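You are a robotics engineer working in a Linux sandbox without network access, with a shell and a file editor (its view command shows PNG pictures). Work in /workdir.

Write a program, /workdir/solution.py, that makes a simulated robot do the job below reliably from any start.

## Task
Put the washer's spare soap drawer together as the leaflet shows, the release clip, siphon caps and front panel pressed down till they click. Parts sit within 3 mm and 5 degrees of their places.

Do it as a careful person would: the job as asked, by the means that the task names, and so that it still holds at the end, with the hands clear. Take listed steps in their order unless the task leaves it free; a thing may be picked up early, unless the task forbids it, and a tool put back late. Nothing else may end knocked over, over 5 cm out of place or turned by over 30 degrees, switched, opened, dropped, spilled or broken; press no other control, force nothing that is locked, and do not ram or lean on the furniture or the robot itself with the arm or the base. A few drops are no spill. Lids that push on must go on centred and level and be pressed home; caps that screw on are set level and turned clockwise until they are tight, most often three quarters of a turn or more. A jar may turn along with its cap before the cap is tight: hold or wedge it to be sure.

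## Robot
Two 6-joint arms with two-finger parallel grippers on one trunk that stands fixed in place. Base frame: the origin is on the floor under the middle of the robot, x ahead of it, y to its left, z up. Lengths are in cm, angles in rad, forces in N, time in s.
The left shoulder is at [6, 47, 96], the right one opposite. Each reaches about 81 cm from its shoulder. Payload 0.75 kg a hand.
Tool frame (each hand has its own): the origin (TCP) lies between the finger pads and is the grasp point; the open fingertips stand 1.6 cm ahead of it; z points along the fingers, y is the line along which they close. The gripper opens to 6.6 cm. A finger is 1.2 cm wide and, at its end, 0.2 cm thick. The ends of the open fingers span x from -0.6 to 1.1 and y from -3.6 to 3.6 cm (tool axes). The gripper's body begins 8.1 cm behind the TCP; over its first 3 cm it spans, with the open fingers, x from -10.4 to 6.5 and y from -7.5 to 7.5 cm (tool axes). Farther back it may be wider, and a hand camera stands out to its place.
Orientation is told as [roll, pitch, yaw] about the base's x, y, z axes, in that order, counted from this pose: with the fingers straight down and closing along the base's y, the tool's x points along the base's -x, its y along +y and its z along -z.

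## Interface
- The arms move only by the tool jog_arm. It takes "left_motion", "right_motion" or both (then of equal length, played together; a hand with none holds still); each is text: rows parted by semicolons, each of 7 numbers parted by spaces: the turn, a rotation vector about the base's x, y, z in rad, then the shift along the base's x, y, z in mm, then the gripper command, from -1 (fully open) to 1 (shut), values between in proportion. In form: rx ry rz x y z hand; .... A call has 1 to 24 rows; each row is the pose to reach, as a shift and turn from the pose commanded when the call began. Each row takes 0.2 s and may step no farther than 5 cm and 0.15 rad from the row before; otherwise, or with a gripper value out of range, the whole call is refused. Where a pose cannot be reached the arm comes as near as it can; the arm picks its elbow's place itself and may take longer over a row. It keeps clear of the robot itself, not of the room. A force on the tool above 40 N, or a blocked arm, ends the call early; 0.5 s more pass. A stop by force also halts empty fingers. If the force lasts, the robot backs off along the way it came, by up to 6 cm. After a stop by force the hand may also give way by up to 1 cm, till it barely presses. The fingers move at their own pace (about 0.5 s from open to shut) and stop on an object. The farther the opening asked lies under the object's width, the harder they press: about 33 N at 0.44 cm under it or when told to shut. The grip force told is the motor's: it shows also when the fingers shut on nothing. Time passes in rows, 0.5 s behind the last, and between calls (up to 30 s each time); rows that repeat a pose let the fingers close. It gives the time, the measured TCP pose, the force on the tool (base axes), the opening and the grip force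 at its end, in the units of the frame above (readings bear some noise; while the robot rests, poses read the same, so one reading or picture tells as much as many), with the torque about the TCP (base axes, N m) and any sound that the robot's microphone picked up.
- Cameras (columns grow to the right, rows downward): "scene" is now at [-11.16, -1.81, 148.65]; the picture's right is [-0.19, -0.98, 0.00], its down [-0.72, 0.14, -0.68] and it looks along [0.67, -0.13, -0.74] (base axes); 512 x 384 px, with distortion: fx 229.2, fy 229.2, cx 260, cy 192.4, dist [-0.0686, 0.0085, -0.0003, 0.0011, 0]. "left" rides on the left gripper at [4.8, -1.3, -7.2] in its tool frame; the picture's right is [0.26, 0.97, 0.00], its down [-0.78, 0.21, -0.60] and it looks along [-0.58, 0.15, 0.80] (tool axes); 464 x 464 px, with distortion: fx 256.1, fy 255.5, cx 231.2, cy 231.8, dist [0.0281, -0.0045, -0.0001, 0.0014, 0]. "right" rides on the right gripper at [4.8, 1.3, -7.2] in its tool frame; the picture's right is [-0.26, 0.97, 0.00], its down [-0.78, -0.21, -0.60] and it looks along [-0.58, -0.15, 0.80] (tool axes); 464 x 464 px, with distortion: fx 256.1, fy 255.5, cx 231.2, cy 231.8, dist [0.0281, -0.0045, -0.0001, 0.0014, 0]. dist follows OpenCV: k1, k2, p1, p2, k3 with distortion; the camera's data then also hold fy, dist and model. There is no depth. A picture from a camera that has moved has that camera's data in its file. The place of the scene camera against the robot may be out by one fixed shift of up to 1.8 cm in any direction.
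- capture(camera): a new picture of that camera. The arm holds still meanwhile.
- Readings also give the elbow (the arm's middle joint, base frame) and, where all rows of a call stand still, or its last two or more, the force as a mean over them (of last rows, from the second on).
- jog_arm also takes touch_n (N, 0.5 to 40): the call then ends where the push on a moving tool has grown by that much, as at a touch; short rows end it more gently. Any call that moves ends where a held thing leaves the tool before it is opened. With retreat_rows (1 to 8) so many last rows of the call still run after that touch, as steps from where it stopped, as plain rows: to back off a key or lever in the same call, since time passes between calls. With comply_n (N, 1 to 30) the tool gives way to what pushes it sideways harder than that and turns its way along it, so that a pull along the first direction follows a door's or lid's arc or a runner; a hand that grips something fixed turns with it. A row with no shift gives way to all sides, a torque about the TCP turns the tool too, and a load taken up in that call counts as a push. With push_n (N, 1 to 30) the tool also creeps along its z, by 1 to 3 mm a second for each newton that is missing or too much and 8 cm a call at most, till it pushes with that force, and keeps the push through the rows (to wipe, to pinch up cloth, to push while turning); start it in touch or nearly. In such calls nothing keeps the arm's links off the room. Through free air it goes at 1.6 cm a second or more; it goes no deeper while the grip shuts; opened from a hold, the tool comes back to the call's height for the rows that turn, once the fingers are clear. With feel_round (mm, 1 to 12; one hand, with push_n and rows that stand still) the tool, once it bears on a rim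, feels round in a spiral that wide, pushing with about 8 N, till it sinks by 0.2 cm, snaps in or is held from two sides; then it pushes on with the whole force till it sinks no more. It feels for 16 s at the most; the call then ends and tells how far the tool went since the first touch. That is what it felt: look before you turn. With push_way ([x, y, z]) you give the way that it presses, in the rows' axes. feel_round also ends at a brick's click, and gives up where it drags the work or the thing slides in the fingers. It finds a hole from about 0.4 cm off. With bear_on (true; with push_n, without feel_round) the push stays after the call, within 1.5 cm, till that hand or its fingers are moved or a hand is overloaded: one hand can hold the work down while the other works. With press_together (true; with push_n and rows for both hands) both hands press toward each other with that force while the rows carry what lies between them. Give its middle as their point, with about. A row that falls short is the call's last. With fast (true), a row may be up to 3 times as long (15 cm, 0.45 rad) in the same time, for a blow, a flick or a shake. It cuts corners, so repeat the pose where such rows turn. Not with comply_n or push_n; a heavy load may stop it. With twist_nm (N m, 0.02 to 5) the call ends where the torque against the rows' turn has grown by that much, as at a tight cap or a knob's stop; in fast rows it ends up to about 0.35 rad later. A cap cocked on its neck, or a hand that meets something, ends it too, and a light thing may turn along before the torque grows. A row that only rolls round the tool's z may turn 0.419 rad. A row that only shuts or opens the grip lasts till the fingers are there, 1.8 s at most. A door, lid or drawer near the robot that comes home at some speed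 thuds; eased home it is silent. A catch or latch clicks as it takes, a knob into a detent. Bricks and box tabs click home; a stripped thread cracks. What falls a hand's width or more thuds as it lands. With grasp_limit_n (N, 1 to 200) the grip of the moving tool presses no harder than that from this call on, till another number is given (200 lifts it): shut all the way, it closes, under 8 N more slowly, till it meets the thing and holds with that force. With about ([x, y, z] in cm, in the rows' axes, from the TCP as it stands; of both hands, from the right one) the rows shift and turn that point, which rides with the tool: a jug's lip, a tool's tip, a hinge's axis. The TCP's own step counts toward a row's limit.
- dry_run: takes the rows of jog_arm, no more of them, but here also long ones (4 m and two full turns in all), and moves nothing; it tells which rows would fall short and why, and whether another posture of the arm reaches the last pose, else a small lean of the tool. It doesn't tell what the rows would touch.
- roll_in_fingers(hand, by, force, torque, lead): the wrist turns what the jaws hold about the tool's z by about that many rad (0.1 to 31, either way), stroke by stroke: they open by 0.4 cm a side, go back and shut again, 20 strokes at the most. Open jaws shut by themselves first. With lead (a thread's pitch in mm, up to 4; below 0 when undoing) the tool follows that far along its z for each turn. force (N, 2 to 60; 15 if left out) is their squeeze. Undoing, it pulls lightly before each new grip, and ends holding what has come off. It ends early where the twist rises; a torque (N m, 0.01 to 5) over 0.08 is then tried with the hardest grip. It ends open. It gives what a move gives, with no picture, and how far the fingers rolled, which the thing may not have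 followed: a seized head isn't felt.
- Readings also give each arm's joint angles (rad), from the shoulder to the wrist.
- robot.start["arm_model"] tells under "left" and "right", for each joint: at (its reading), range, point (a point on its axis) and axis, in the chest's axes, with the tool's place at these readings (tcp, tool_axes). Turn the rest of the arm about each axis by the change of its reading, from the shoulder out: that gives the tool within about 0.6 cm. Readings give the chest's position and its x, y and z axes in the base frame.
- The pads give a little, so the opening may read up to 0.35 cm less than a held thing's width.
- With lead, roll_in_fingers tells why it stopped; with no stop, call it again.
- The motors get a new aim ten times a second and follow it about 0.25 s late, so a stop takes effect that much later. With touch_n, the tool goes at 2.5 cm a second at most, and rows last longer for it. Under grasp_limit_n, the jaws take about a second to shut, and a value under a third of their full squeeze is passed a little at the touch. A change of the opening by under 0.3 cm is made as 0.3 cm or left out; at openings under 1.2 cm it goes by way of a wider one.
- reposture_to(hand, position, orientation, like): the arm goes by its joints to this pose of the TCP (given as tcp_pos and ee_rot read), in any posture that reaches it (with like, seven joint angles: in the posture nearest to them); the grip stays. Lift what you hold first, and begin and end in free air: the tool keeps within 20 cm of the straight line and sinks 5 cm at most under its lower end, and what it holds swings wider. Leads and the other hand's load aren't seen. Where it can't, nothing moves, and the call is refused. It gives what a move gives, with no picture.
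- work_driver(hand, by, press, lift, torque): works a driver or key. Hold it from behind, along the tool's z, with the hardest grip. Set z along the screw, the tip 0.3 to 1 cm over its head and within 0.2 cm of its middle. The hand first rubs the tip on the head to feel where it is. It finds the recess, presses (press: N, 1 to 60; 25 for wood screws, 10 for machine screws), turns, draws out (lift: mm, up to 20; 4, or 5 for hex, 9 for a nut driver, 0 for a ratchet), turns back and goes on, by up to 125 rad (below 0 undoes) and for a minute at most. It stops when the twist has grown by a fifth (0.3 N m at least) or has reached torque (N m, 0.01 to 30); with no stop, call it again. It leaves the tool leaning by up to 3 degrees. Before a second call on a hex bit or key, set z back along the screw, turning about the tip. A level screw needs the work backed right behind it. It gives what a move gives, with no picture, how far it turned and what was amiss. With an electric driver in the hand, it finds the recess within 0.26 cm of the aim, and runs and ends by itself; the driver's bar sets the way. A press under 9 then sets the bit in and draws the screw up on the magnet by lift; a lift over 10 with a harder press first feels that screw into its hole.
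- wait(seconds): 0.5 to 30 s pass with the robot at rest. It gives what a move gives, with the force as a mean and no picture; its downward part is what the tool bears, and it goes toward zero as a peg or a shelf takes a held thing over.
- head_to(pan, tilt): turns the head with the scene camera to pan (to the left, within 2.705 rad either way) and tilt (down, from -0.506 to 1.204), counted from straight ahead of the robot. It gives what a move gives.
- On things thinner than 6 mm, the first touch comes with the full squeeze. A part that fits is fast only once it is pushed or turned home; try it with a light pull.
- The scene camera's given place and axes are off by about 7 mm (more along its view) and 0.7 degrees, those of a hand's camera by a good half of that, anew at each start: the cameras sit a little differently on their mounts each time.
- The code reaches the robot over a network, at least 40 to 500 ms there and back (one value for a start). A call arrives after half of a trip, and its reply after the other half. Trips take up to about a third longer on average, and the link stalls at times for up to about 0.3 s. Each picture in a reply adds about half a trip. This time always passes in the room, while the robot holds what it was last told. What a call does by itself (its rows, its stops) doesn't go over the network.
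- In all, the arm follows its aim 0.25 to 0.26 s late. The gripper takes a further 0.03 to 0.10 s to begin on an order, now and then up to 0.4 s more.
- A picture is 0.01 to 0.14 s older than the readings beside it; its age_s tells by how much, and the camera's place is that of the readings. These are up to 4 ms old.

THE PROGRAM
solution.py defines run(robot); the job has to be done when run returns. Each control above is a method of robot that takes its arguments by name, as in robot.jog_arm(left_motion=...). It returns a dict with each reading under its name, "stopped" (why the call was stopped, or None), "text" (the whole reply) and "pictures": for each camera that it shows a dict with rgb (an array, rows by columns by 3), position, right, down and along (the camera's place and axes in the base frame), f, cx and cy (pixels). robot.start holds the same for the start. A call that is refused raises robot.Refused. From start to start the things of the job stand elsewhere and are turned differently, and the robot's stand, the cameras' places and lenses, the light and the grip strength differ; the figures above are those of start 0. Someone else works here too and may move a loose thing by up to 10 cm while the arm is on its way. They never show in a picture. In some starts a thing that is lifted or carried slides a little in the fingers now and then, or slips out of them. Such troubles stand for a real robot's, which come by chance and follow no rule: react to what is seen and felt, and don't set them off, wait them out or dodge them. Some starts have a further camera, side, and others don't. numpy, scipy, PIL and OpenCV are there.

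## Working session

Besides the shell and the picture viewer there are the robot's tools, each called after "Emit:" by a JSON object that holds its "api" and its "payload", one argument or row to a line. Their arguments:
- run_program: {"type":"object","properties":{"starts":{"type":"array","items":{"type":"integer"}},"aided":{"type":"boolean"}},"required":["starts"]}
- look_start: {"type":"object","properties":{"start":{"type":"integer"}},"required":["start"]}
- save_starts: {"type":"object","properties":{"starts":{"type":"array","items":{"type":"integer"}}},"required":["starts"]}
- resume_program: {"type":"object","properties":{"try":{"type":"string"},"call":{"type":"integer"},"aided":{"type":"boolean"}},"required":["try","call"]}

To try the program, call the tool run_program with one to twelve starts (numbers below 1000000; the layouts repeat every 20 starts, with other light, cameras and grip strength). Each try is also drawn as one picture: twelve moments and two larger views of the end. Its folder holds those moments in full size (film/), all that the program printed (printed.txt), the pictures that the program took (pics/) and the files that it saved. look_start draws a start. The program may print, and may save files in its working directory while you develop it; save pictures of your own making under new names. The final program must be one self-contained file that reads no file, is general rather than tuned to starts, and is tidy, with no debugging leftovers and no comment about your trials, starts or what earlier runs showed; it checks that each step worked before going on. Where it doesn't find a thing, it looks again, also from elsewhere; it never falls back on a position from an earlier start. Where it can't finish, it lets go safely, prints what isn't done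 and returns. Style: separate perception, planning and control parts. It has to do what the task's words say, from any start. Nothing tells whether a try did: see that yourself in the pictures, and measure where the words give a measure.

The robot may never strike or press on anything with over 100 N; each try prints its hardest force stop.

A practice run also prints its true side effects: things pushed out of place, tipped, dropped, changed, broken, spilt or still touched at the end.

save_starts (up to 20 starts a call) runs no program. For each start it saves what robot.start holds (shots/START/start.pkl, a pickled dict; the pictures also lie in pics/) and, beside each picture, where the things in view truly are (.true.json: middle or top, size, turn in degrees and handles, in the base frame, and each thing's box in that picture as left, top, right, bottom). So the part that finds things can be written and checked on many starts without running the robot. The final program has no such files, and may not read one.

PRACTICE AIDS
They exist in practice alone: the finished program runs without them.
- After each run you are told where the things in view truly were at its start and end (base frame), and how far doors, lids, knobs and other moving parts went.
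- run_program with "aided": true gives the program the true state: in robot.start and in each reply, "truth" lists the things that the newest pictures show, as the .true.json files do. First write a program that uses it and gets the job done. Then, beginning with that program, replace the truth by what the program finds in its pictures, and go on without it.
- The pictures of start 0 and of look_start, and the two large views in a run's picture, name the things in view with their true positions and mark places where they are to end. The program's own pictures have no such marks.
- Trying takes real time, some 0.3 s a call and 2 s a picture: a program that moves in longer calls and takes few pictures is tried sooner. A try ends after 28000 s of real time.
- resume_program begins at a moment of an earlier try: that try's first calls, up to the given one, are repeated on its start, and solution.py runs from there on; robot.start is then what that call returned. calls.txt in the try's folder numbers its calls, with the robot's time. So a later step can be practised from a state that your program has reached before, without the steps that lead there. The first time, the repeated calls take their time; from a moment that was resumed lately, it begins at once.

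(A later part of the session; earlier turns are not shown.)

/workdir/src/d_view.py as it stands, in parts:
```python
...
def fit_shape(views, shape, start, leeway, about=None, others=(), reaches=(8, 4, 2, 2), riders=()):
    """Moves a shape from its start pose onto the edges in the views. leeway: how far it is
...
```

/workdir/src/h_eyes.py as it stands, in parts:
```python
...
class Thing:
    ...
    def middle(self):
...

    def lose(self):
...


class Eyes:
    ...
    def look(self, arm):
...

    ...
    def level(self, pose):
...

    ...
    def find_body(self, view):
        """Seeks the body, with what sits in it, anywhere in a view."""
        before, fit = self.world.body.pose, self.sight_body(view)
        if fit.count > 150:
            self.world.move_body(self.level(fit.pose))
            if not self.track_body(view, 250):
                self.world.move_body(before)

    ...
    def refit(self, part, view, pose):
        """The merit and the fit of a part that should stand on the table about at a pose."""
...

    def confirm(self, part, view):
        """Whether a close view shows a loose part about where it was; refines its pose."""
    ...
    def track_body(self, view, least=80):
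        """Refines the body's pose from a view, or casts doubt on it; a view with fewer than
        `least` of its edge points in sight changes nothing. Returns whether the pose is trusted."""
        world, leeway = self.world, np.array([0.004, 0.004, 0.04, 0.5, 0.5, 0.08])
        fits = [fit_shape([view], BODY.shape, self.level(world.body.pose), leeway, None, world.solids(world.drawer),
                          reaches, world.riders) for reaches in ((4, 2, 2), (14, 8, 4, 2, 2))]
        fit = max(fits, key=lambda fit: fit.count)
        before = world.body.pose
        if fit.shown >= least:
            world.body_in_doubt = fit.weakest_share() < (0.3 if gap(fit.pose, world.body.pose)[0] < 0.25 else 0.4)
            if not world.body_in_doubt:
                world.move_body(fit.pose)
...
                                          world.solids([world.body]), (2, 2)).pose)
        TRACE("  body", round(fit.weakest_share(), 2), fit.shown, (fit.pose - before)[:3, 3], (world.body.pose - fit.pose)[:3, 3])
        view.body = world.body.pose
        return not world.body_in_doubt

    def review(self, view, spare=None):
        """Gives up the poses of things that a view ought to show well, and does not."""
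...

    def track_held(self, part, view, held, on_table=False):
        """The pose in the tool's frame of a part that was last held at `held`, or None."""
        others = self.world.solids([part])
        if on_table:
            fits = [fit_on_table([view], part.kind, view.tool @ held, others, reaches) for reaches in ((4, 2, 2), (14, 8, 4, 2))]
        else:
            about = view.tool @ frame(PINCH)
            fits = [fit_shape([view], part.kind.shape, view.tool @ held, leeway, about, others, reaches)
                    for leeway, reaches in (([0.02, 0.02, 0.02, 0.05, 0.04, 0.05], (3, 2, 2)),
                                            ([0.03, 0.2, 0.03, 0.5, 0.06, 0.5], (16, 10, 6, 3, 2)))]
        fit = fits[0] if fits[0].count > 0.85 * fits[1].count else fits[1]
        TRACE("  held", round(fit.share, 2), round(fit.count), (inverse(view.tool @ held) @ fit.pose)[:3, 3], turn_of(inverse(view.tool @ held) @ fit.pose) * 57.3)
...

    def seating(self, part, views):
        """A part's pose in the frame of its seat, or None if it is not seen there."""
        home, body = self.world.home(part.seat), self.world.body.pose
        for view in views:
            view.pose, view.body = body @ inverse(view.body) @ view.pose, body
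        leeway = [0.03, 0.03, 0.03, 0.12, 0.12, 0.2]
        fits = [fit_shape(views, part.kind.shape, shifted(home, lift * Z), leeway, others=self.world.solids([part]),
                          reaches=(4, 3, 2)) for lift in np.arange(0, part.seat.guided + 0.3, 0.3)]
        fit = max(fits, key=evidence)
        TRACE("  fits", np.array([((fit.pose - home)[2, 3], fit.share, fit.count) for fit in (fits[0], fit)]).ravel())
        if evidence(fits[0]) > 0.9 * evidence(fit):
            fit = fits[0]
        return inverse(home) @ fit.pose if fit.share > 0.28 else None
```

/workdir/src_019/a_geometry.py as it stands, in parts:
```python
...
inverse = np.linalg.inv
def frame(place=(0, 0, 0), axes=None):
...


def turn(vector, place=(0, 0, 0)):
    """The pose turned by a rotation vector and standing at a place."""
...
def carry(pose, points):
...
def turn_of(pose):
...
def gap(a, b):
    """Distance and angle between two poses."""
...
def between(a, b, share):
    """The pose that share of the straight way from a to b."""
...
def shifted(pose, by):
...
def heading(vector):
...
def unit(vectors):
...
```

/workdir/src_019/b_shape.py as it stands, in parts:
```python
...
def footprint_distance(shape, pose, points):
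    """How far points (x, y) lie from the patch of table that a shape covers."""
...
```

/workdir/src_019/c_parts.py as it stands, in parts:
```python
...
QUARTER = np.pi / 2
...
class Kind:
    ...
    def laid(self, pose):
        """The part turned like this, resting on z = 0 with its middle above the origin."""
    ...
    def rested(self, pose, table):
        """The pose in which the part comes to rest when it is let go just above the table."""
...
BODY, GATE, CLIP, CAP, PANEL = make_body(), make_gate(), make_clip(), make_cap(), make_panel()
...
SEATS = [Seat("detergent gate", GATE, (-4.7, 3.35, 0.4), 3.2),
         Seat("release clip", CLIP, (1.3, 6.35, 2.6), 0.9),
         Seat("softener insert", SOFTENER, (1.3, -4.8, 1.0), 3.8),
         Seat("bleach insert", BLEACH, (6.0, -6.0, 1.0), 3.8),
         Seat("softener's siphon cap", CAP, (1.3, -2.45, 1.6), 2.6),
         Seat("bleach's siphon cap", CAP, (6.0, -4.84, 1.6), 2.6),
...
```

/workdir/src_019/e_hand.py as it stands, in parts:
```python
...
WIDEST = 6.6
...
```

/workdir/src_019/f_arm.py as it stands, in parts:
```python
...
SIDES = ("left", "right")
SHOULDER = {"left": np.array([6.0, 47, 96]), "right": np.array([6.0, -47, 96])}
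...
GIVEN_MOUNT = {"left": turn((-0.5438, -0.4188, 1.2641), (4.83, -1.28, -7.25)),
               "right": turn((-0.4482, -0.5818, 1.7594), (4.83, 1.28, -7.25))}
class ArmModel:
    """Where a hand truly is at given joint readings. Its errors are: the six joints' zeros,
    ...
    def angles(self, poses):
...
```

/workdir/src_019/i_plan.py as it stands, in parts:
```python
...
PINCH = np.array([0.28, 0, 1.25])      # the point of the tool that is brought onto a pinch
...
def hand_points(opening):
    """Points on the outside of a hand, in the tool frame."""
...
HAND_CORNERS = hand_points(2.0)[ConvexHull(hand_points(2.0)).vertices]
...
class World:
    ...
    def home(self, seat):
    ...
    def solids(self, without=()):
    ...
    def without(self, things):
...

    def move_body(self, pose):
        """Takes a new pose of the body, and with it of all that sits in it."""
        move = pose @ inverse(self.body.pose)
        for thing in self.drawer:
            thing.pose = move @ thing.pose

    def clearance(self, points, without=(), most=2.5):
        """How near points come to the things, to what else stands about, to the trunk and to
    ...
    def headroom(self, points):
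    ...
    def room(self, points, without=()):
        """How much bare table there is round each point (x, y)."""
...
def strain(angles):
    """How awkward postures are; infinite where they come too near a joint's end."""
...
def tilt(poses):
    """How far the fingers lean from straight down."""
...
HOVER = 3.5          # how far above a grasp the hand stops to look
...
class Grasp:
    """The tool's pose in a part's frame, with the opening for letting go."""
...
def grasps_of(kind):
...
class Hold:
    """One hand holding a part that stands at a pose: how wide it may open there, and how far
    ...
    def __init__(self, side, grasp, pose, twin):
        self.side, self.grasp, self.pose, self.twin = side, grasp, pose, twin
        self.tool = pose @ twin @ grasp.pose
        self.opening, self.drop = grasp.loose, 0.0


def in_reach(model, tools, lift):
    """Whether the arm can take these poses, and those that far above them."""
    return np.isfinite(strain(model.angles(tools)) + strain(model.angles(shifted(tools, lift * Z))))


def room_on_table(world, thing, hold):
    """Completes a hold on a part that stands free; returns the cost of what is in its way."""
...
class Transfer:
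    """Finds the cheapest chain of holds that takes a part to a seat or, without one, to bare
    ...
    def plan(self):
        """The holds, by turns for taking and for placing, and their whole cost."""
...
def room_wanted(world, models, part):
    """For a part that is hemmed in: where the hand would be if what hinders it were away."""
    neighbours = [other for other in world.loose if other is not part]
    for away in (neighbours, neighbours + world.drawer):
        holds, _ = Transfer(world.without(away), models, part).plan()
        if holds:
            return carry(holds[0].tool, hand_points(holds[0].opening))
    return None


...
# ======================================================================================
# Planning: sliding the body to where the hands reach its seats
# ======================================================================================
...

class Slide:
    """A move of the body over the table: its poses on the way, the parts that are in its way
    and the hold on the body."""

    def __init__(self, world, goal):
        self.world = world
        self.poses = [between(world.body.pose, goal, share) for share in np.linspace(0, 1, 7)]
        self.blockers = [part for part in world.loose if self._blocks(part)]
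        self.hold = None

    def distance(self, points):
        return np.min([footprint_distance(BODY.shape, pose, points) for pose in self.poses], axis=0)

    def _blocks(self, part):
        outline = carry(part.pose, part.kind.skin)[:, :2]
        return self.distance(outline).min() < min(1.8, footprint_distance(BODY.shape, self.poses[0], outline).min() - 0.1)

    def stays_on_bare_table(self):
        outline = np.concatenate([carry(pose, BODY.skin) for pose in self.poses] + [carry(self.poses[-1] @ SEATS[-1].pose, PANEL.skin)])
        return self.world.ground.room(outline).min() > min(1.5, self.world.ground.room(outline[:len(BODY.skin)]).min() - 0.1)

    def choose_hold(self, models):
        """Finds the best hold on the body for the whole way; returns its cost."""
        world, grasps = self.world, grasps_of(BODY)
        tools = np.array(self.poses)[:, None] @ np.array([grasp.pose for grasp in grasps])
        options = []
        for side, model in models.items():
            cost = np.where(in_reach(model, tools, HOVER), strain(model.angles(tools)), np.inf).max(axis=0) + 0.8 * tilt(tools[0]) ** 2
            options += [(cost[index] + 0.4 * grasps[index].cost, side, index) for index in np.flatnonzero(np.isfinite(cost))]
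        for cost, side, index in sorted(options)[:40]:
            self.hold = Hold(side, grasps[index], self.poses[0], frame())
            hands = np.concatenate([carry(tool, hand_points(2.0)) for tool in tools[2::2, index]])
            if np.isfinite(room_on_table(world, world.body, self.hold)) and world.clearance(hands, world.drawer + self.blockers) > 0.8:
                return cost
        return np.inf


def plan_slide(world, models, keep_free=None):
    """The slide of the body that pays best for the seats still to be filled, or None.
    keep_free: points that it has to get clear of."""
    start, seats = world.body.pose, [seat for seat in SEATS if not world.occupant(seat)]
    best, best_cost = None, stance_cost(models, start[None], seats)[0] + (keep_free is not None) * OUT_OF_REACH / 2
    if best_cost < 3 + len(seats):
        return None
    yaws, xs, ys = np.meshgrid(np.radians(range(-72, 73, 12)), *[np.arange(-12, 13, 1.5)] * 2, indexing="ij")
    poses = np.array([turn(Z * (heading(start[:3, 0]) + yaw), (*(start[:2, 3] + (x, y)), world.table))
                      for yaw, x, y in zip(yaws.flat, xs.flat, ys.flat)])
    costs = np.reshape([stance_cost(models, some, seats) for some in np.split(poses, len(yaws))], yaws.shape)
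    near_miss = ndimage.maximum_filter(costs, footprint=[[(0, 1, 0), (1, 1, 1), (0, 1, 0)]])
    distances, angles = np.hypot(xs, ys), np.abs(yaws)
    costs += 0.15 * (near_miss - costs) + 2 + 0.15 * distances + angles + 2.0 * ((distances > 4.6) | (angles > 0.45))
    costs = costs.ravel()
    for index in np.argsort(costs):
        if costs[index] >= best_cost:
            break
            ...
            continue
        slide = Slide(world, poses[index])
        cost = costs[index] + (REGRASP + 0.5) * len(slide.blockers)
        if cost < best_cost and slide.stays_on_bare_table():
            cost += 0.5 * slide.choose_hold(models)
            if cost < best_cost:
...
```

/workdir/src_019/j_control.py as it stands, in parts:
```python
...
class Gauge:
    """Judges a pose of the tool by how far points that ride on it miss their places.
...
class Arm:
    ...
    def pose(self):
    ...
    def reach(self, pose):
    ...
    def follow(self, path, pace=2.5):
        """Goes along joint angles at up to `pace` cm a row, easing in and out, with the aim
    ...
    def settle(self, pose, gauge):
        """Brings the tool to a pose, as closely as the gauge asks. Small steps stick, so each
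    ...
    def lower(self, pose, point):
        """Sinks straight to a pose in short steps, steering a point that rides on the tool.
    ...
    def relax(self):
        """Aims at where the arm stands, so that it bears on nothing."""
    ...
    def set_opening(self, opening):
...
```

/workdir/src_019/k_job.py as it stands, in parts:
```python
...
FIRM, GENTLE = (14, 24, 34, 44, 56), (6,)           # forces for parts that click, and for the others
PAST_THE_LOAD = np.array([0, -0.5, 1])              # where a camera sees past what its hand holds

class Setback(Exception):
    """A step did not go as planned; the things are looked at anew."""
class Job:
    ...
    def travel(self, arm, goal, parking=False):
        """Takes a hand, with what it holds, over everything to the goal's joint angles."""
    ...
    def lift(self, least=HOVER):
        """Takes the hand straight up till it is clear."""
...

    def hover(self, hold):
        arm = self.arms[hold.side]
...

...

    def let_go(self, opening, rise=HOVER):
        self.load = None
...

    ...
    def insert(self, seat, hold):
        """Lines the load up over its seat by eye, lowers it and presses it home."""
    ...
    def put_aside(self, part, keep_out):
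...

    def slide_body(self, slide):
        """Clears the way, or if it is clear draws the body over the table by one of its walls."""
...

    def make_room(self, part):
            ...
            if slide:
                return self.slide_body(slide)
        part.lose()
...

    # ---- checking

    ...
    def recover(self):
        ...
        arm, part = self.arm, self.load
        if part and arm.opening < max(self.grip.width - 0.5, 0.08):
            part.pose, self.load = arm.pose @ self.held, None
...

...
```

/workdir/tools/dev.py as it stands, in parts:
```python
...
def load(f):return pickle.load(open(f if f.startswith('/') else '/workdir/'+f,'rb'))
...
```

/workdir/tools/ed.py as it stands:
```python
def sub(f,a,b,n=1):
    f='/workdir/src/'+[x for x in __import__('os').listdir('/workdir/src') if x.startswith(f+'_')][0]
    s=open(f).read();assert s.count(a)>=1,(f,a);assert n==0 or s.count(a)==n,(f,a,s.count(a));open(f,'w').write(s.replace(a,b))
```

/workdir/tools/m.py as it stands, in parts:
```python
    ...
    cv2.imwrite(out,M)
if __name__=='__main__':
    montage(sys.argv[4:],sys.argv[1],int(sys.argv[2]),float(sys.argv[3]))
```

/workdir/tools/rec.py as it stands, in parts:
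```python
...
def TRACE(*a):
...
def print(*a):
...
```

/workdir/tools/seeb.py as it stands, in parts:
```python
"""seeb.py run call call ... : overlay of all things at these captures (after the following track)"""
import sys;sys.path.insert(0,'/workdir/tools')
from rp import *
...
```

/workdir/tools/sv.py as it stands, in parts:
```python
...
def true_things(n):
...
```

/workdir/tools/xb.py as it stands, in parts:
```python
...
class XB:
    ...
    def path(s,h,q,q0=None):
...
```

```bash
cd /workdir && cat > /tmp/e3.py <<'E'
import sys,re;sys.path.insert(0,'/workdir/tools')
from ed import sub
s=open('/workdir/src/h_eyes.py').read()
a=s.index('    def track_held(');b=s.index('    def seating(')
sub('h',s[a:b],'''    def track_held(self, part, view, held):
        """The pose in the tool's frame of a part that was last held at `held`, or None.
        It may have slid down between the pads, and swung on them."""
        others, pinch = self.world.solids([part]), view.tool @ frame(PINCH)
        down = unit(view.tool[2, :3] * (-1, 0, -1))

        def fit_from(pose, leeway, reaches):
            return fit_shape([view], part.kind.shape, pose, leeway, pinch, others, reaches)

        moves = [turn(swing * Y, way * down + aside * np.cross(down, Y)) for way in np.arange(-0.25, 1.4, 0.25)
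                 for aside in (-0.35, 0, 0.35) for swing in (-0.15, 0, 0.15)]
        loose = [0.02, 0.05, 0.02, 0.15, 0.04, 0.15]
        slid = max((fit_from(pinch @ move @ frame(-PINCH) @ held, loose, (6, 3, 2)) for move in moves), key=lambda fit: fit.support)
        fit = stayed = fit_from(view.tool @ held, [0.02, 0.02, 0.02, 0.05, 0.04, 0.05], (3, 2, 2))
        if slid.support > 1.15 * stayed.support:
            fit = fit_from(slid.pose, loose, (2, 2))
        TRACE("  held" if fit is stayed else "  SLID", round(fit.share, 2), round(stayed.support), round(slid.support), carry(fit.pose - view.tool @ held, carry(inverse(held), PINCH)), turn_of(inverse(view.tool @ held) @ fit.pose) * 57.3)
        return inverse(view.tool) @ fit.pose if fit.share > 0.25 else None

''')
# ---- planning
sub('i','''            return carry(holds[0].tool, hand_points(holds[0].opening))
    return None
''','''            return holds[0].hand
    drag = plan_drag(world.without(neighbours), models, part)
    return drag.hold.hand if drag else None
''')
sub('i','''        self.opening, self.drop = grasp.loose, 0.0

''','''        self.opening, self.drop = grasp.loose, 0.0

    @property
    def hand(self):
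        return carry(self.tool, hand_points(self.opening))

''')
sub('i','# Planning: sliding the body to where the hands reach its seats','# Planning: sliding things over the table to where the hands reach them')
s=open('/workdir/src/i_plan.py').read()
a=s.index('class Slide:');b=s.index('def plan_slide(')
sub('i',s[a:b],'''class Slide:
    """A move of a thing over the table: its poses on the way, the things that are in its way
    and the hold on it."""

    def __init__(self, world, thing, goal):
        self.world, self.thing, self.hold = world, thing, None
        self.poses = [between(thing.pose, goal, share) for share in np.linspace(0, 1, 7)]
        self.blockers = [other for other in [world.body] + world.loose if other is not thing and self._blocks(other)]

    def distance(self, points):
        return np.min([footprint_distance(self.thing.kind.shape, pose, points) for pose in self.poses], axis=0)

    def _blocks(self, other):
        outline = carry(other.pose, other.kind.skin)[:, :2]
        return self.distance(outline).min() < min(1.8, footprint_distance(self.thing.kind.shape, self.poses[0], outline).min() - 0.1)

    def is_possible(self):
        """Whether it keeps to bare table, and only loose parts are in its way."""
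        outlines = [carry(pose, self.thing.kind.skin) for pose in self.poses]
        if self.thing is self.world.body:
            outlines.append(carry(self.poses[-1] @ SEATS[-1].pose, PANEL.skin))
        rooms = [self.world.ground.room(outline).min() for outline in outlines]
        return min(rooms) > min(1.5, rooms[0] - 0.1) and self.world.body not in self.blockers

    def choose_hold(self, models, grasps):
        """Finds the best hold for the whole way; returns its cost."""
        world, thing = self.world, self.thing
        moving = self.blockers + (world.drawer if thing is world.body else [thing])
        tools = np.array(self.poses)[:, None] @ np.array([grasp.pose for grasp in grasps])
        options = []
        for side, model in models.items():
            cost = np.where(in_reach(model, tools, HOVER), strain(model.angles(tools)), np.inf).max(axis=0) + 0.8 * tilt(tools[0]) ** 2
            options += [(cost[index] + 0.4 * grasps[index].cost, side, index) for index in np.flatnonzero(np.isfinite(cost))]
        for cost, side, index in sorted(options)[:60]:
            self.hold = Hold(side, grasps[index], self.poses[0], frame())
            if np.isfinite(room_on_table(world, thing, self.hold)):
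                hands = np.concatenate([carry(tool, hand_points(self.hold.opening)) for tool in tools[2::2, index]])
                if world.clearance(hands, moving) > 0.6:
                    return cost
        return np.inf


''')
sub('i','''        slide = Slide(world, poses[index])''','''        slide = Slide(world, world.body, poses[index])''')
sub('i','''slide.stays_on_bare_table():
            cost += 0.5 * slide.choose_hold(models)''','''slide.is_possible():
            cost += 0.5 * slide.choose_hold(models, grasps_of(BODY))''')
open('/workdir/src/i_plan.py','a').write('''

def rough_grasps(world, part):
    """Level pinches across a part from all round, however its faces lie. They do for dragging it."""
    shape, grasps = part.kind.shape, []
    corners = np.array(list(itertools.product(*shape.span)))
    points = [(0, shape.middle)] + [(share, shape.middle + share * (corner - shape.middle)) for share in (0.3, 0.6) for corner in corners]
    eulers = list(itertools.product(np.radians(range(0, 360, 12)), np.pi - np.radians((0, 25, 40, 50, 60)), (0, np.pi)))
    for axes, (share, point) in itertools.product(Rotation.from_euler("ZYZ", eulers).as_matrix(), points):
        tool = frame(carry(part.pose, point) - axes @ PINCH, axes)
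        if world.headroom(carry(tool, HAND_CORNERS)) > 0.25:
            grasp = inverse(part.pose) @ tool
            if shape.clearance(carry(grasp, hand_points(WIDEST)), 1) > 0.3:
                grasps.append(Grasp(grasp, WIDEST - 2.4, 4 * share + 4 * (1 - np.abs(grasp[:3, 1]).max())))
    return grasps


def plan_drag(world, models, part):
    """A slide that brings a part which no proper grasp gets at towards the robot's middle, or None."""
    grasps, inwards = rough_grasps(world, part), heading((35, 0, 0) - part.middle)
    slides = [Slide(world, part, shifted(part.pose, carry(turn(Z * (inwards + bend)), length * X)))
              for length in (7, 4) for bend in (0, 0.5, -0.5, 1, -1)]
    for slide in sorted(slides, key=lambda slide: len(slide.blockers)) if grasps else []:
        if slide.is_possible() and np.isfinite(slide.choose_hold(models, grasps)):
            return slide
    return None
''')
# ---- job
s=open('/workdir/src/k_job.py').read()
a=s.index('    def hover(');b=s.index('    def let_go(')
sub('k',s[a:b],'''    def hover(self, thing, hold):
        """Goes above a hold, and makes sure that the thing stands as it was planned with."""
        arm, world = self.arms[hold.side], self.world
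        arm.asked_opening = hold.opening
        self.travel(arm, arm.reach(shifted(hold.tool, HOVER * Z)))
        view = self.look()
        there = thing is world.body or self.eyes.confirm(thing, view)
        self.eyes.review(view, thing)
        if thing is world.body:
            self.eyes.track_body(view)
        if not there:
            thing.lose()
            raise Setback(f"the {thing.name} is no longer there")
        shift, angle = thing.kind.gap(thing.pose, hold.pose)
        if shift > 0.6 or angle > 0.15 or world.body_in_doubt:
            raise Setback(f"things stand otherwise at the {thing.name}")

    def close_on(self, thing, hold):
        """From above a hold, goes down and shuts the fingers on a thing. Returns whether they hold something."""
        arm = self.arm
        thing.pose = thing.pose @ hold.twin
        tool = thing.pose @ hold.grasp.pose
        arm.settle(shifted(tool, HOVER * Z), Gauge(PINCH, (0.15, 0.15, 0.4)))
        miss = arm.lower(tool, PINCH)
        if miss[2] < 0.5:
            arm.set_opening(0)
        TRACE("  grasp", miss, "opening", arm.opening, hold.grasp.width)
        return miss[2] < 0.5 and arm.opening > SHUT

    def pick(self, part, hold):
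        self.hover(part, hold)
        if self.close_on(part, hold) and abs(self.arm.opening - hold.grasp.width + 0.1) < 0.35:
            view = self.look()
            fit = self.eyes.refit(part, view, part.pose)[1]
            TRACE("  taken", round(fit.share, 2), carry(fit.pose - part.pose, part.kind.shape.middle))
            if fit.share > 0.25:
                self.load, self.grip, self.taken = part, Grasp(inverse(fit.pose) @ view.tool, hold.grasp.width), hold
                part.views = []
                return self.lift()
        self.shunned.append((hold.side, hold.grasp))
        self.let_go(hold.opening)
        part.lose()
        raise Setback(f"the {part.name} is not in the fingers")

''')
s=open('/workdir/src/k_job.py').read()
a=s.index('    def slide_body(');b=s.index('    # ---- checking')
sub('k',s[a:b],'''    def slide(self, slide):
        """Clears the way, or if it is clear draws a thing over the table."""
        world, thing = self.world, slide.thing
        TRACE("slide", thing.name, (slide.poses[-1] - slide.poses[0])[:2, 3], np.degrees(gap(slide.poses[-1], slide.poses[0])[1]).round())
        if slide.blockers:
            return self.put_aside(slide.blockers[0], slide.distance)
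        self.hover(thing, slide.hold)
        arm = self.arm
        try:
            if self.close_on(thing, slide.hold):
                grasp = inverse(thing.pose) @ arm.pose
                arm.follow([arm.reach(pose @ grasp) for pose in slide.poses], 0.8)
                arm.relax()
                world.move(thing, thing.kind.rested(arm.pose @ inverse(grasp), world.table))
        finally:
            world.doubt(thing)
            self.let_go(slide.hold.opening)

    def make_room(self, part):
        """For a part that the hands do not get at: moves what hinders them, or the part itself."""
        world, models = self.world, self.eyes.models
        hand, slide = room_wanted(world, models, part), None
        if hand is not None:
            for other in world.loose:
                if other is not part and other.kind.shape.clearance(carry(inverse(other.pose), hand), 2) < 1:
                    return self.put_aside(other, lambda points: np.linalg.norm(points - part.middle[:2], axis=-1) - 9)
            if world.clearance(hand, [part]) < 1:
                slide = plan_slide(world, models, hand)
        slide = slide or plan_drag(world, models, part)
        if not slide:
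            part.lose()
            raise Setback(f"no hand gets at the {part.name}")
        self.slide(slide)

''')
sub('k','return self.slide_body(slide)','return self.slide(slide)')
sub('k','max(self.grip.width - 0.5, 0.08)','max(self.grip.width - 0.5, SHUT)')
sub('k','''PAST_THE_LOAD =''','''SHUT = 0.08                                         # the opening that fingers with nothing between them stay under
PAST_THE_LOAD =''')
sub('i','''    def move_body(self, pose):
        """Takes a new pose of the body, and with it of all that sits in it."""
        move = pose @ inverse(self.body.pose)
        for thing in self.drawer:
            thing.pose = move @ thing.pose
''','''    def move(self, thing, pose):
        """Takes a new pose of a thing; with the body goes all that sits in it."""
        move = pose @ inverse(thing.pose)
        for moved in self.drawer if thing is self.body else [thing]:
            moved.pose = move @ moved.pose

    def doubt(self, thing):
        """Marks a thing as one that has to be found anew."""
        if thing is self.body:
            self.body_in_doubt = True
        else:
            thing.lose()
''')
sub('h','self.world.move_body(self.level(fit.pose))','self.world.move(self.world.body, self.level(fit.pose))')
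sub('h','self.world.move_body(before)','self.world.move(self.world.body, before)')
sub('h','''                world.move_body(fit.pose)
                world.move_body(fit_shape([view], BODY.shape, fit.pose, [0.002, 0.002, 0.001, 0.02, 0.02, 0.02], None,
                                          world.solids([world.body]), (2, 2)).pose)''','''                world.move(world.body, fit.pose)
                own = fit_shape([view], BODY.shape, fit.pose, [0.002, 0.002, 0.001, 0.02, 0.02, 0.02], None, world.solids([world.body]), (2, 2))
                world.move(world.body, own.pose)''')
E
python3 /tmp/e3.py && grep -n "move_body\|slide_body" src/*.py; grep -h "grasp" runs/01[6-9]*/trace.txt | awk '{print $(NF-1),$NF}' | sort -k2,2 -k1,1n | uniq -c | awk '{printf "%s/%s ",$2,$3}'; grep -n -A14 "^slide" runs/018_start28/trace.txt | grep -v "^[0-9]*-    \[" | head -20
```

```text
0.2/0.3 0.23/0.3 0.25/0.3 0.26/0.3 1.28/1.4 1.29/1.4 1.3/1.4 1.31/1.4 1.33/1.4 1.63/1.8 1.64/1.8 1.65/1.8 1.67/1.8 1.79/1.95 1.81/1.95 2.26/2.4 2.3/2.4 2.31/2.4 3.08/3.2 3.11/3.2 3.12/3.2 3.13/3.2 3.14/3.2 4.14/4.3 4.16/4.3 4.17/4.3 4.18/4.3 15:slide [-12.   6.] 0.0
16-front panel [('r', 5, 1.95), ('r', 5, 1.95)] t 96.8
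17-# 41 pic
18-   settle 2 0.5
26-  grasp [-0.1  -0.04 -0.08] opening 1.79 1.95
27-# 52 pic
28-  held 0.53 109 [-0.05 -0.01  0.05] [0.13 0.05 0.11]
29-# 55 pic
--
39:slide [-12.   6.] 0.0
40-# 70 pic
41-  body 0.86 455 [-0.03  0.03  0.02] [-0.  0.  0.]
42-   settle 1 0.6
50-  grasp [-0.05  0.09 -0.12] opening 0.23 0.3
51-# 85 pic
52-  body 0.78 1017 [-0.   -0.    0.02] [0. 0. 0.]
53-body search False [45.69  7.55 73.84]
```

```bash
cd /workdir && cat > tools/plansim.py <<'E'
exec(open('/workdir/tools/sv.py').read())
class G:
    leaflet=66
    def __init__(s,y):s.y=y
    def room(s,p):return np.minimum.reduce([p[...,0]-21,s.leaflet-p[...,0],p[...,1]-s.y+28,s.y+26-p[...,1]])
    def clearance(s,p):return np.hypot(np.maximum(s.y+26-p[:,1],0),np.maximum(p[:,2]-78.8,0)).min()
def true_world(n):
    w=true_things(n)
    D=[t for f in sorted(glob.glob(f'/workdir/shots/{n}/pics/*.true.json')) for t in json.load(open(f))['things']]
    y=min(t['centre'][1] for t in D if 'box' in t['name'] or 'tin' in t['name'])
    w.ground=G(y-3.5-26);w.ground.leaflet=max(66,w.body.pose[0,3]+13);return w
def desc(ch):return '['+' '.join(f'{h.side[0]}{np.degrees(tilt(h.tool)):.0f}' for h in ch)+(f' w{ch[-1].grasp.width:.1f} d{ch[-1].drop}' if ch else '')+']'
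def simulate(w,M,brief=False):
    s='';ok=True
    def park(b,ko):
        ch,c=Transfer(w,M,b,keep_out=ko).plan()
        if ch:b.pose=ch[-1].pose
        return f' aside {b.name[:4]}'+desc(ch),bool(ch)
    def doslide(sl):
        if sl.blockers:return park(sl.blockers[0],sl.distance)
        d=(sl.poses[-1]-sl.poses[0])[:2,3];t=f' SLIDE {sl.thing.name[:4]} {d} {np.degrees(turn_of(sl.poses[-1]@inverse(sl.poses[0]))[2]):.0f} {desc([sl.hold])}'
        w.move(sl.thing,sl.poses[-1]);return t,True
    for seat in SEATS:
        for it in range(12):
            sl=plan_slide(w,M)
            if sl:t,ok=doslide(sl)
            else:
                part,ch,c=min([(p,*Transfer(w,M,p,seat).plan()) for p in w.loose if p.kind is seat.kind],key=lambda p:p[2])
                if ch:
                    if not brief:s+=f' {seat.name[:4]} {c:.1f}{desc(ch)};'
                    part.pose=w.home(seat);part.seat=seat;break
                hand=room_wanted(w,M,part);t,ok=f' NOHOLD {part.name} {part.middle} {part.pose[2,2]:.0f} body {w.body.middle}',False
                o=[] if hand is None else [o for o in w.loose if o is not part and o.kind.shape.clearance(carry(inverse(o.pose),hand),2)<1]
                if o:t,ok=park(o[0],lambda p:np.linalg.norm(p-part.middle[:2],axis=-1)-9)
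                else:
                    sl=(plan_slide(w,M,hand) if hand is not None and w.clearance(hand,[part])<1 else None) or plan_drag(w,M,part)
                    if sl:t,ok=doslide(sl)
                t=' ROOM'+t
            s+=t
            if not ok:return s+' FAIL'
        else:return s+' LOOP FAIL'
    return s
def teleport(w,rng,lay=False):
    for k in range(500):
        if k%50==0:t=w.things[rng.integers(8)] if not lay else w.parts[rng.integers(7)]
        a=rng.uniform(0,6.3);d=rng.uniform(3,10);m=t.middle
        P=turn(Z*rng.uniform(-.4,.4),m+(d*np.cos(a),d*np.sin(a),0))@frame(-m)@t.pose
        if lay:P=shifted(turn(Z*rng.uniform(0,6.3))@t.kind.rests[rng.integers(1,len(t.kind.rests))],(*carry(P,t.kind.shape.middle)[:2],74))
        if w.room(carry(P,t.kind.skin)[:,:2],[t]).min()>1 and min(np.linalg.norm(carry(P,t.kind.shape.middle)-SHOULDER[h]) for h in SIDES)<77:
            w.move(t,P);return f'{t.name[:8]}->{t.middle[:2]} up{P[2,:3].round()}'
if __name__=='__main__':
    M={h:ArmModel(h,GIVEN_MOUNT[h]) for h in SIDES}
    for n in map(int,sys.argv[1:]):
        t=time.time();w=true_world(n%20);note=teleport(w,np.random.default_rng(n),n>=1000) if n>=20 else ''
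        s=simulate(w,M,n>=20);print(n,note,s,f'{time.time()-t:.0f}s',flush=True)
E
cat > /tmp/t25.py <<'E'
exec(open('/workdir/tools/plansim.py').read().split("if __name__")[0])
M={h:ArmModel(h,GIVEN_MOUNT[h]) for h in SIDES}
w=true_world(15);c=[p for p in w.parts if p.kind is CAP and abs(p.pose[2,2])<.5][0]
for p in w.parts[:4]:p.seat=SEATS[w.parts.index(p)];p.pose=w.home(p.seat)
for x,yaw in ((61.5,-107),(61.5,-90),(63,-90),(64.5,-30),(61.5,0)):
    c.pose=shifted(turn(Z*np.radians(yaw))@CAP.laid(turn(Y*QUARTER)),(x,.3,74));t=time.time()
    d=plan_drag(w,M,c);print(x,yaw,Transfer(w,M,c).plan()[1],d and (desc([d.hold]),(d.poses[-1]-d.poses[0])[:2,3],d.hold.opening,d.hold.grasp.pose[:3,1],carry(d.hold.grasp.pose,PINCH),d.blockers),time.time()-t)
E
export OMP_NUM_THREADS=1; python3 /tmp/t25.py; (timeout 500 python3 tools/plansim.py $(seq 100 139) > /tmp/o1 2>&1 & timeout 500 python3 tools/plansim.py $(seq 1000 1039) > /tmp/o2 2>&1; wait; wc -l /tmp/o1 /tmp/o2; grep -h "FAIL\|Error" /tmp/o1 /tmp/o2 | cut -c1-260)
```

```text
61.5 -107 inf ('[r50 w4.2 d0.0]', array([-7.  , -0.08]), 6.6, array([-0.  , -0.97, -0.22]), array([-0.69, -0.69,  3.84]), []) 0.6422684192657471
61.5 -90 inf ('[r50 w4.2 d0.0]', array([-7.  , -0.08]), 6.6, array([-0.  , -0.87, -0.5 ]), array([-0.69, -0.69,  3.84]), []) 0.6655116081237793
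63 -90 inf ('[r50 w4.2 d0.0]', array([-6.11, -3.42]), 6.6, array([-0.  , -0.41, -0.91]), array([-0.69, -0.69,  3.84]), []) 0.6547727584838867
64.5 -30 inf None 0.7291476726531982
61.5 0 inf ('[r50 w4.2 d0.0]', array([-7.  , -0.08]), 6.6, array([-0.  ,  0.5 , -0.87]), array([-0.69, -0.69,  0.96]), []) 0.6568026542663574
  40 /tmp/o1
  14 /tmp/o2
  54 total
1002 siphon c->[ 41.76 -11.  ] up[ 0.  0. -1.]  ROOM SLIDE siph [-6.08  3.48] 0 [r0 w4.2 d0.0] ROOM aside fron[l0 l0 w1.4 d0.0] ROOM SLIDE siph [-0.63  6.97] 0 [r0 w4.2 d0.0] ROOM SLIDE siph [-0.63  6.97] 0 [l0 w4.2 d0.0] ROOM aside fron[l0 l0 w1.4 d0.0] ROOM 
1007 detergen->[56.23 17.81] up[0. 1. 0.]  ROOM SLIDE dete [-6.68  2.08] 0 [l0 w4.2 d0.0] ROOM SLIDE dete [-6.99  0.42] 0 [l0 w4.2 d0.0] ROOM aside soft[l10 l10 w4.3 d0.0] ROOM SLIDE dete [-6.84 -1.49] 0 [l0 w4.2 d0.0] ROOM aside fron[r0 r0 w1.4 d0.0] ROOM SLI
1009 siphon c->[ 40.57 -18.44] up[ 0.  0. -1.]  ROOM SLIDE siph [-2.02  6.7 ] -0 [r0 w4.2 d0.0] ROOM SLIDE siph [-2.02  6.7 ] -0 [r0 w4.2 d0.0] ROOM SLIDE siph [-6.73  1.92] -0 [r0 w4.2 d0.0] ROOM SLIDE siph [0.21 7.  ] -0 [l0 w4.2 d0.0] ROOM aside fron[l0 l0 
```

```bash
cd /workdir && cat > /tmp/e4.py <<'E'
import sys,re;sys.path.insert(0,'/workdir/tools')
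from ed import sub
sub('i','''    corners = np.array(list(itertools.product(*shape.span)))
    points = [(0, shape.middle)] + [(share, shape.middle + share * (corner - shape.middle)) for share in (0.3, 0.6) for corner in corners]
''','''    length = max(np.diag(np.ptp(shape.span, axis=1)), key=lambda axis: np.linalg.norm(part.pose[:2, :3] @ axis))
    points = [shape.middle + share * length for share in (-0.3, -0.15, 0, 0.15, 0.3)] + [pinch[0] for pinch in part.kind.pinches]
''')
sub('i','''    for axes, (share, point) in itertools.product(Rotation.from_euler("ZYZ", eulers).as_matrix(), points):
        tool = frame(carry(part.pose, point) - axes @ PINCH, axes)
''','''    for axes, point in itertools.product(Rotation.from_euler("ZYZ", eulers).as_matrix(), points):
        tool = frame(carry(part.pose, point) + 0.15 * Z - axes @ PINCH, axes)
''')
sub('i','''                grasps.append(Grasp(grasp, WIDEST - 2.4, 4 * share + 4 * (1 - np.abs(grasp[:3, 1]).max())))''',
'''                askew = 1 - np.abs(grasp[:3, 1]).max()
                grasps.append(Grasp(grasp, WIDEST - 2.4, 0.5 * np.linalg.norm(point - shape.middle) + 6 * askew))''')
sub('c','''    pinches = [((0, 0, 4.85), Y, 1.4, 0), ((0, 0, 4.85), X, 3.2, 0.2)]
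''','''    pinches = [((0, 0, 4.85), Y, 1.4, 0), ((0, 0, 4.85), X, 3.2, 0.2), ((0, 0.3, 4.85), X, 3.2, 1.5), ((0, -0.3, 4.85), X, 3.2, 1.5)]
    pinches += [((x, 0, z), Y, 0.3, 2.0) for x, z in ((0, 0.9), (-2.0, 2.0), (2.0, 2.0))]
''')
sub('c','''((0, 0, 3.1), X, 1.8, 0.3)]''','''((0, 0, 3.1), X, 1.8, 0.3), ((0, 0, 0.9), X, 1.8, 2.0)]''')
E
python3 /tmp/e4.py; cat > /tmp/t26.py <<'E'
exec(open('/workdir/tools/plansim.py').read().split("if __name__")[0])
M={h:ArmModel(h,GIVEN_MOUNT[h]) for h in SIDES}
for k in map(int,sys.argv[1:]):
    w=true_world(3);p=w.parts[k]
    for j,o in enumerate(w.parts):
        if j<k:o.seat=SEATS[j];o.pose=w.home(o.seat)
        elif j>k:o.pose=None
    for rest in p.kind.rests[1:]:
        s=''
        for yaw,at in ((0.3,(38,-12)),(1.9,(45,-15)),(4,(32,-5))):
            p.pose=shifted(turn(Z*yaw)@rest,(*at,74));t=time.time();ch,c=Transfer(w,M,p,SEATS[k]).plan();s+=f' {c:.1f}{desc(ch)} {time.time()-t:.0f}s'
        print(p.name[:8],rest[2,:3].round(),s,flush=True)
E
export OMP_NUM_THREADS=1; python3 /tmp/t25.py; (timeout 500 python3 /tmp/t26.py 0 1 4 6 > /tmp/o1 2>&1 & timeout 500 python3 /tmp/t26.py 2 3 > /tmp/o2 2>&1; wait; cat /tmp/o1 /tmp/o2 | cut -c1-260)
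```

```text
61.5 -107 inf ('[r50 w4.2 d0.0]', array([-7.  , -0.08]), 6.6, array([-0.  , -0.97, -0.22]), array([-0.15,  0.  ,  3.9 ]), []) 0.6278159618377686
61.5 -90 inf ('[r50 w4.2 d0.0]', array([-7.  , -0.08]), 6.6, array([-0.  , -0.87, -0.5 ]), array([-0.15,  0.  ,  3.9 ]), []) 0.6498663425445557
63 -90 inf None 0.7423338890075684
64.5 -30 inf None 0.7205636501312256
61.5 0 inf ('[r40 w4.2 d0.0]', array([-3.72, -5.93]), 6.6, array([-0.  , -0.67,  0.74]), array([-0.15,  0.  ,  0.9 ]), []) 0.7461757659912109
detergen [0. 1. 0.]  5.0[r40 r50 l10 l10 w1.4 d0.0] 1s 7.0[r10 r10 r40 r50 l10 l10 w1.4 d0.0] 1s 7.1[r10 r10 r50 r40 l10 l10 w1.4 d0.0] 1s
detergen [-1.  0.  0.]  4.1[r0 r0 l60 l30 w1.4 d0.0] 1s 3.0[l40 l50 w1.4 d0.0] 1s 4.2[l10 l10 l60 l30 w1.4 d0.0] 1s
detergen [ 0.  0. -1.]  7.2[r40 r50 l50 l40 w1.4 d0.0] 1s 6.9[r50 r40 l60 l30 w1.4 d0.0] 1s 7.7[l40 l50 l40 l50 w1.4 d0.0] 2s
release  [0. 1. 0.]  4.6[r40 r50 l30 l30 w2.4 d0.0] 1s 5.5[r0 r0 l50 l40 w2.4 d0.0] 1s 5.5[r0 r0 l50 l40 w2.4 d0.0] 2s
release  [-1.  0.  0.]  5.7[r0 r0 l50 l40 w3.2 d0.0] 1s 5.9[r0 r0 l50 l40 w3.2 d0.0] 1s 5.9[l10 l10 l50 l40 w3.2 d0.0] 1s
release  [ 0.  0. -1.]  inf[] 1s inf[] 1s inf[] 1s
siphon c [0. 1. 0.]  3.4[r30 r60 w1.8 d0.0] 1s 5.3[r0 r0 l30 l60 w1.8 d0.0] 3s 3.9[l30 l60 w1.8 d0.0] 1s
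siphon c [ 0.  0. -1.]  8.1[r60 r30 l30 l60 w1.8 d0.0] 6s 8.2[r60 r30 l30 l60 w1.8 d0.0] 4s 8.1[r60 r30 l30 l60 w1.8 d0.0] 6s
front pa [ 0.  1. -0.]  4.4[r45 r50 l10 l10 w1.4 d0.0] 1s 7.3[r5 r5 r35 r60 l10 l10 w1.4 d0.0] 1s 5.2[l45 l50 l0 l0 w1.4 d0.0] 1s
softener [ 0.  0. -1.]  5.9[r40 r50 l60 l30 w4.3 d0.5] 2s 6.7[r30 r60 l50 l40 w4.3 d0.5] 2s 6.5[r40 r50 l50 l40 w4.3 d0.5] 2s
softener [ 0. -1.  0.]  2.9[r40 r50 w4.3 d0.5] 2s 3.2[r50 r40 w4.3 d0.5] 2s 2.5[r50 r40 w4.3 d0.5] 2s
softener [1. 0. 0.]  6.3[r40 r50 l60 l30 w4.3 d0.5] 2s 8.3[r30 r60 r30 r60 l10 l10 w4.3 d0.25] 2s 6.5[r40 r50 l60 l30 w4.3 d0.5] 2s
softener [0. 1. 0.]  3.7[r40 r50 l10 l10 w4.3 d0.25] 2s 5.7[r0 r0 r50 r40 l0 l0 w4.3 d0.25] 2s 3.7[r40 r50 l10 l10 w4.3 d0.25] 2s
softener [-1.  0.  0.]  6.6[r50 r40 r50 r40 w4.3 d0.5] 2s 8.2[r30 r60 r50 r40 l0 l0 w4.3 d0.25] 2s 7.0[r40 r50 r50 r40 w4.3 d0.5] 2s
bleach i [ 0.  0. -1.]  6.5[r40 r50 r60 r30 w4.3 d1.75] 3s 7.1[r30 r60 r60 r30 w4.3 d1.75] 2s 6.9[r40 r50 r60 r30 w4.3 d1.75] 3s
bleach i [ 0. -1.  0.]  3.7[r40 r50 w4.3 d1.75] 2s 3.8[r50 r40 w4.3 d1.75] 2s 2.9[r60 r30 w4.3 d1.75] 2s
bleach i [1. 0. 0.]  7.2[r50 r40 r60 r30 w4.3 d1.75] 2s 9.3[r30 r60 r30 r60 r10 r10 w4.3 d1.5] 2s 7.4[r40 r50 l60 l30 w4.3 d1.75] 3s
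bleach i [0. 1. 0.]  4.6[r40 r50 r10 r10 w4.3 d1.5] 2s 6.6[r0 r0 r40 r50 r10 r10 w4.3 d1.5] 2s 5.0[r40 r50 l10 l10 w4.3 d1.5] 2s
bleach i [-1.  0.  0.]  7.2[r60 r30 r60 r30 w4.3 d1.75] 2s 9.2[r30 r60 r40 r50 r10 r10 w4.3 d1.5] 2s 7.6[l40 l50 r60 r30 w4.3 d1.75] 2s
```

```bash
cd /workdir && wc -l src/*.py && ls tools
```

```text
    75 src/a_geometry.py
   100 src/b_shape.py
   157 src/c_parts.py
   138 src/d_view.py
    47 src/e_hand.py
   122 src/f_arm.py
   251 src/g_find.py
   188 src/h_eyes.py
   555 src/i_plan.py
   195 src/j_control.py
   444 src/k_job.py
  2272 total
base.py
crop.py
dev.py
dump.py
ed.py
fitparts.py
m.py
mk.sh
models.py
par.json
plansim.py
plot.py
rec.py
rp.py
seeb.py
sv.py
tr.sh
x1.py
x2.py
x3.py
x4.py
x5.py
xb.py
```

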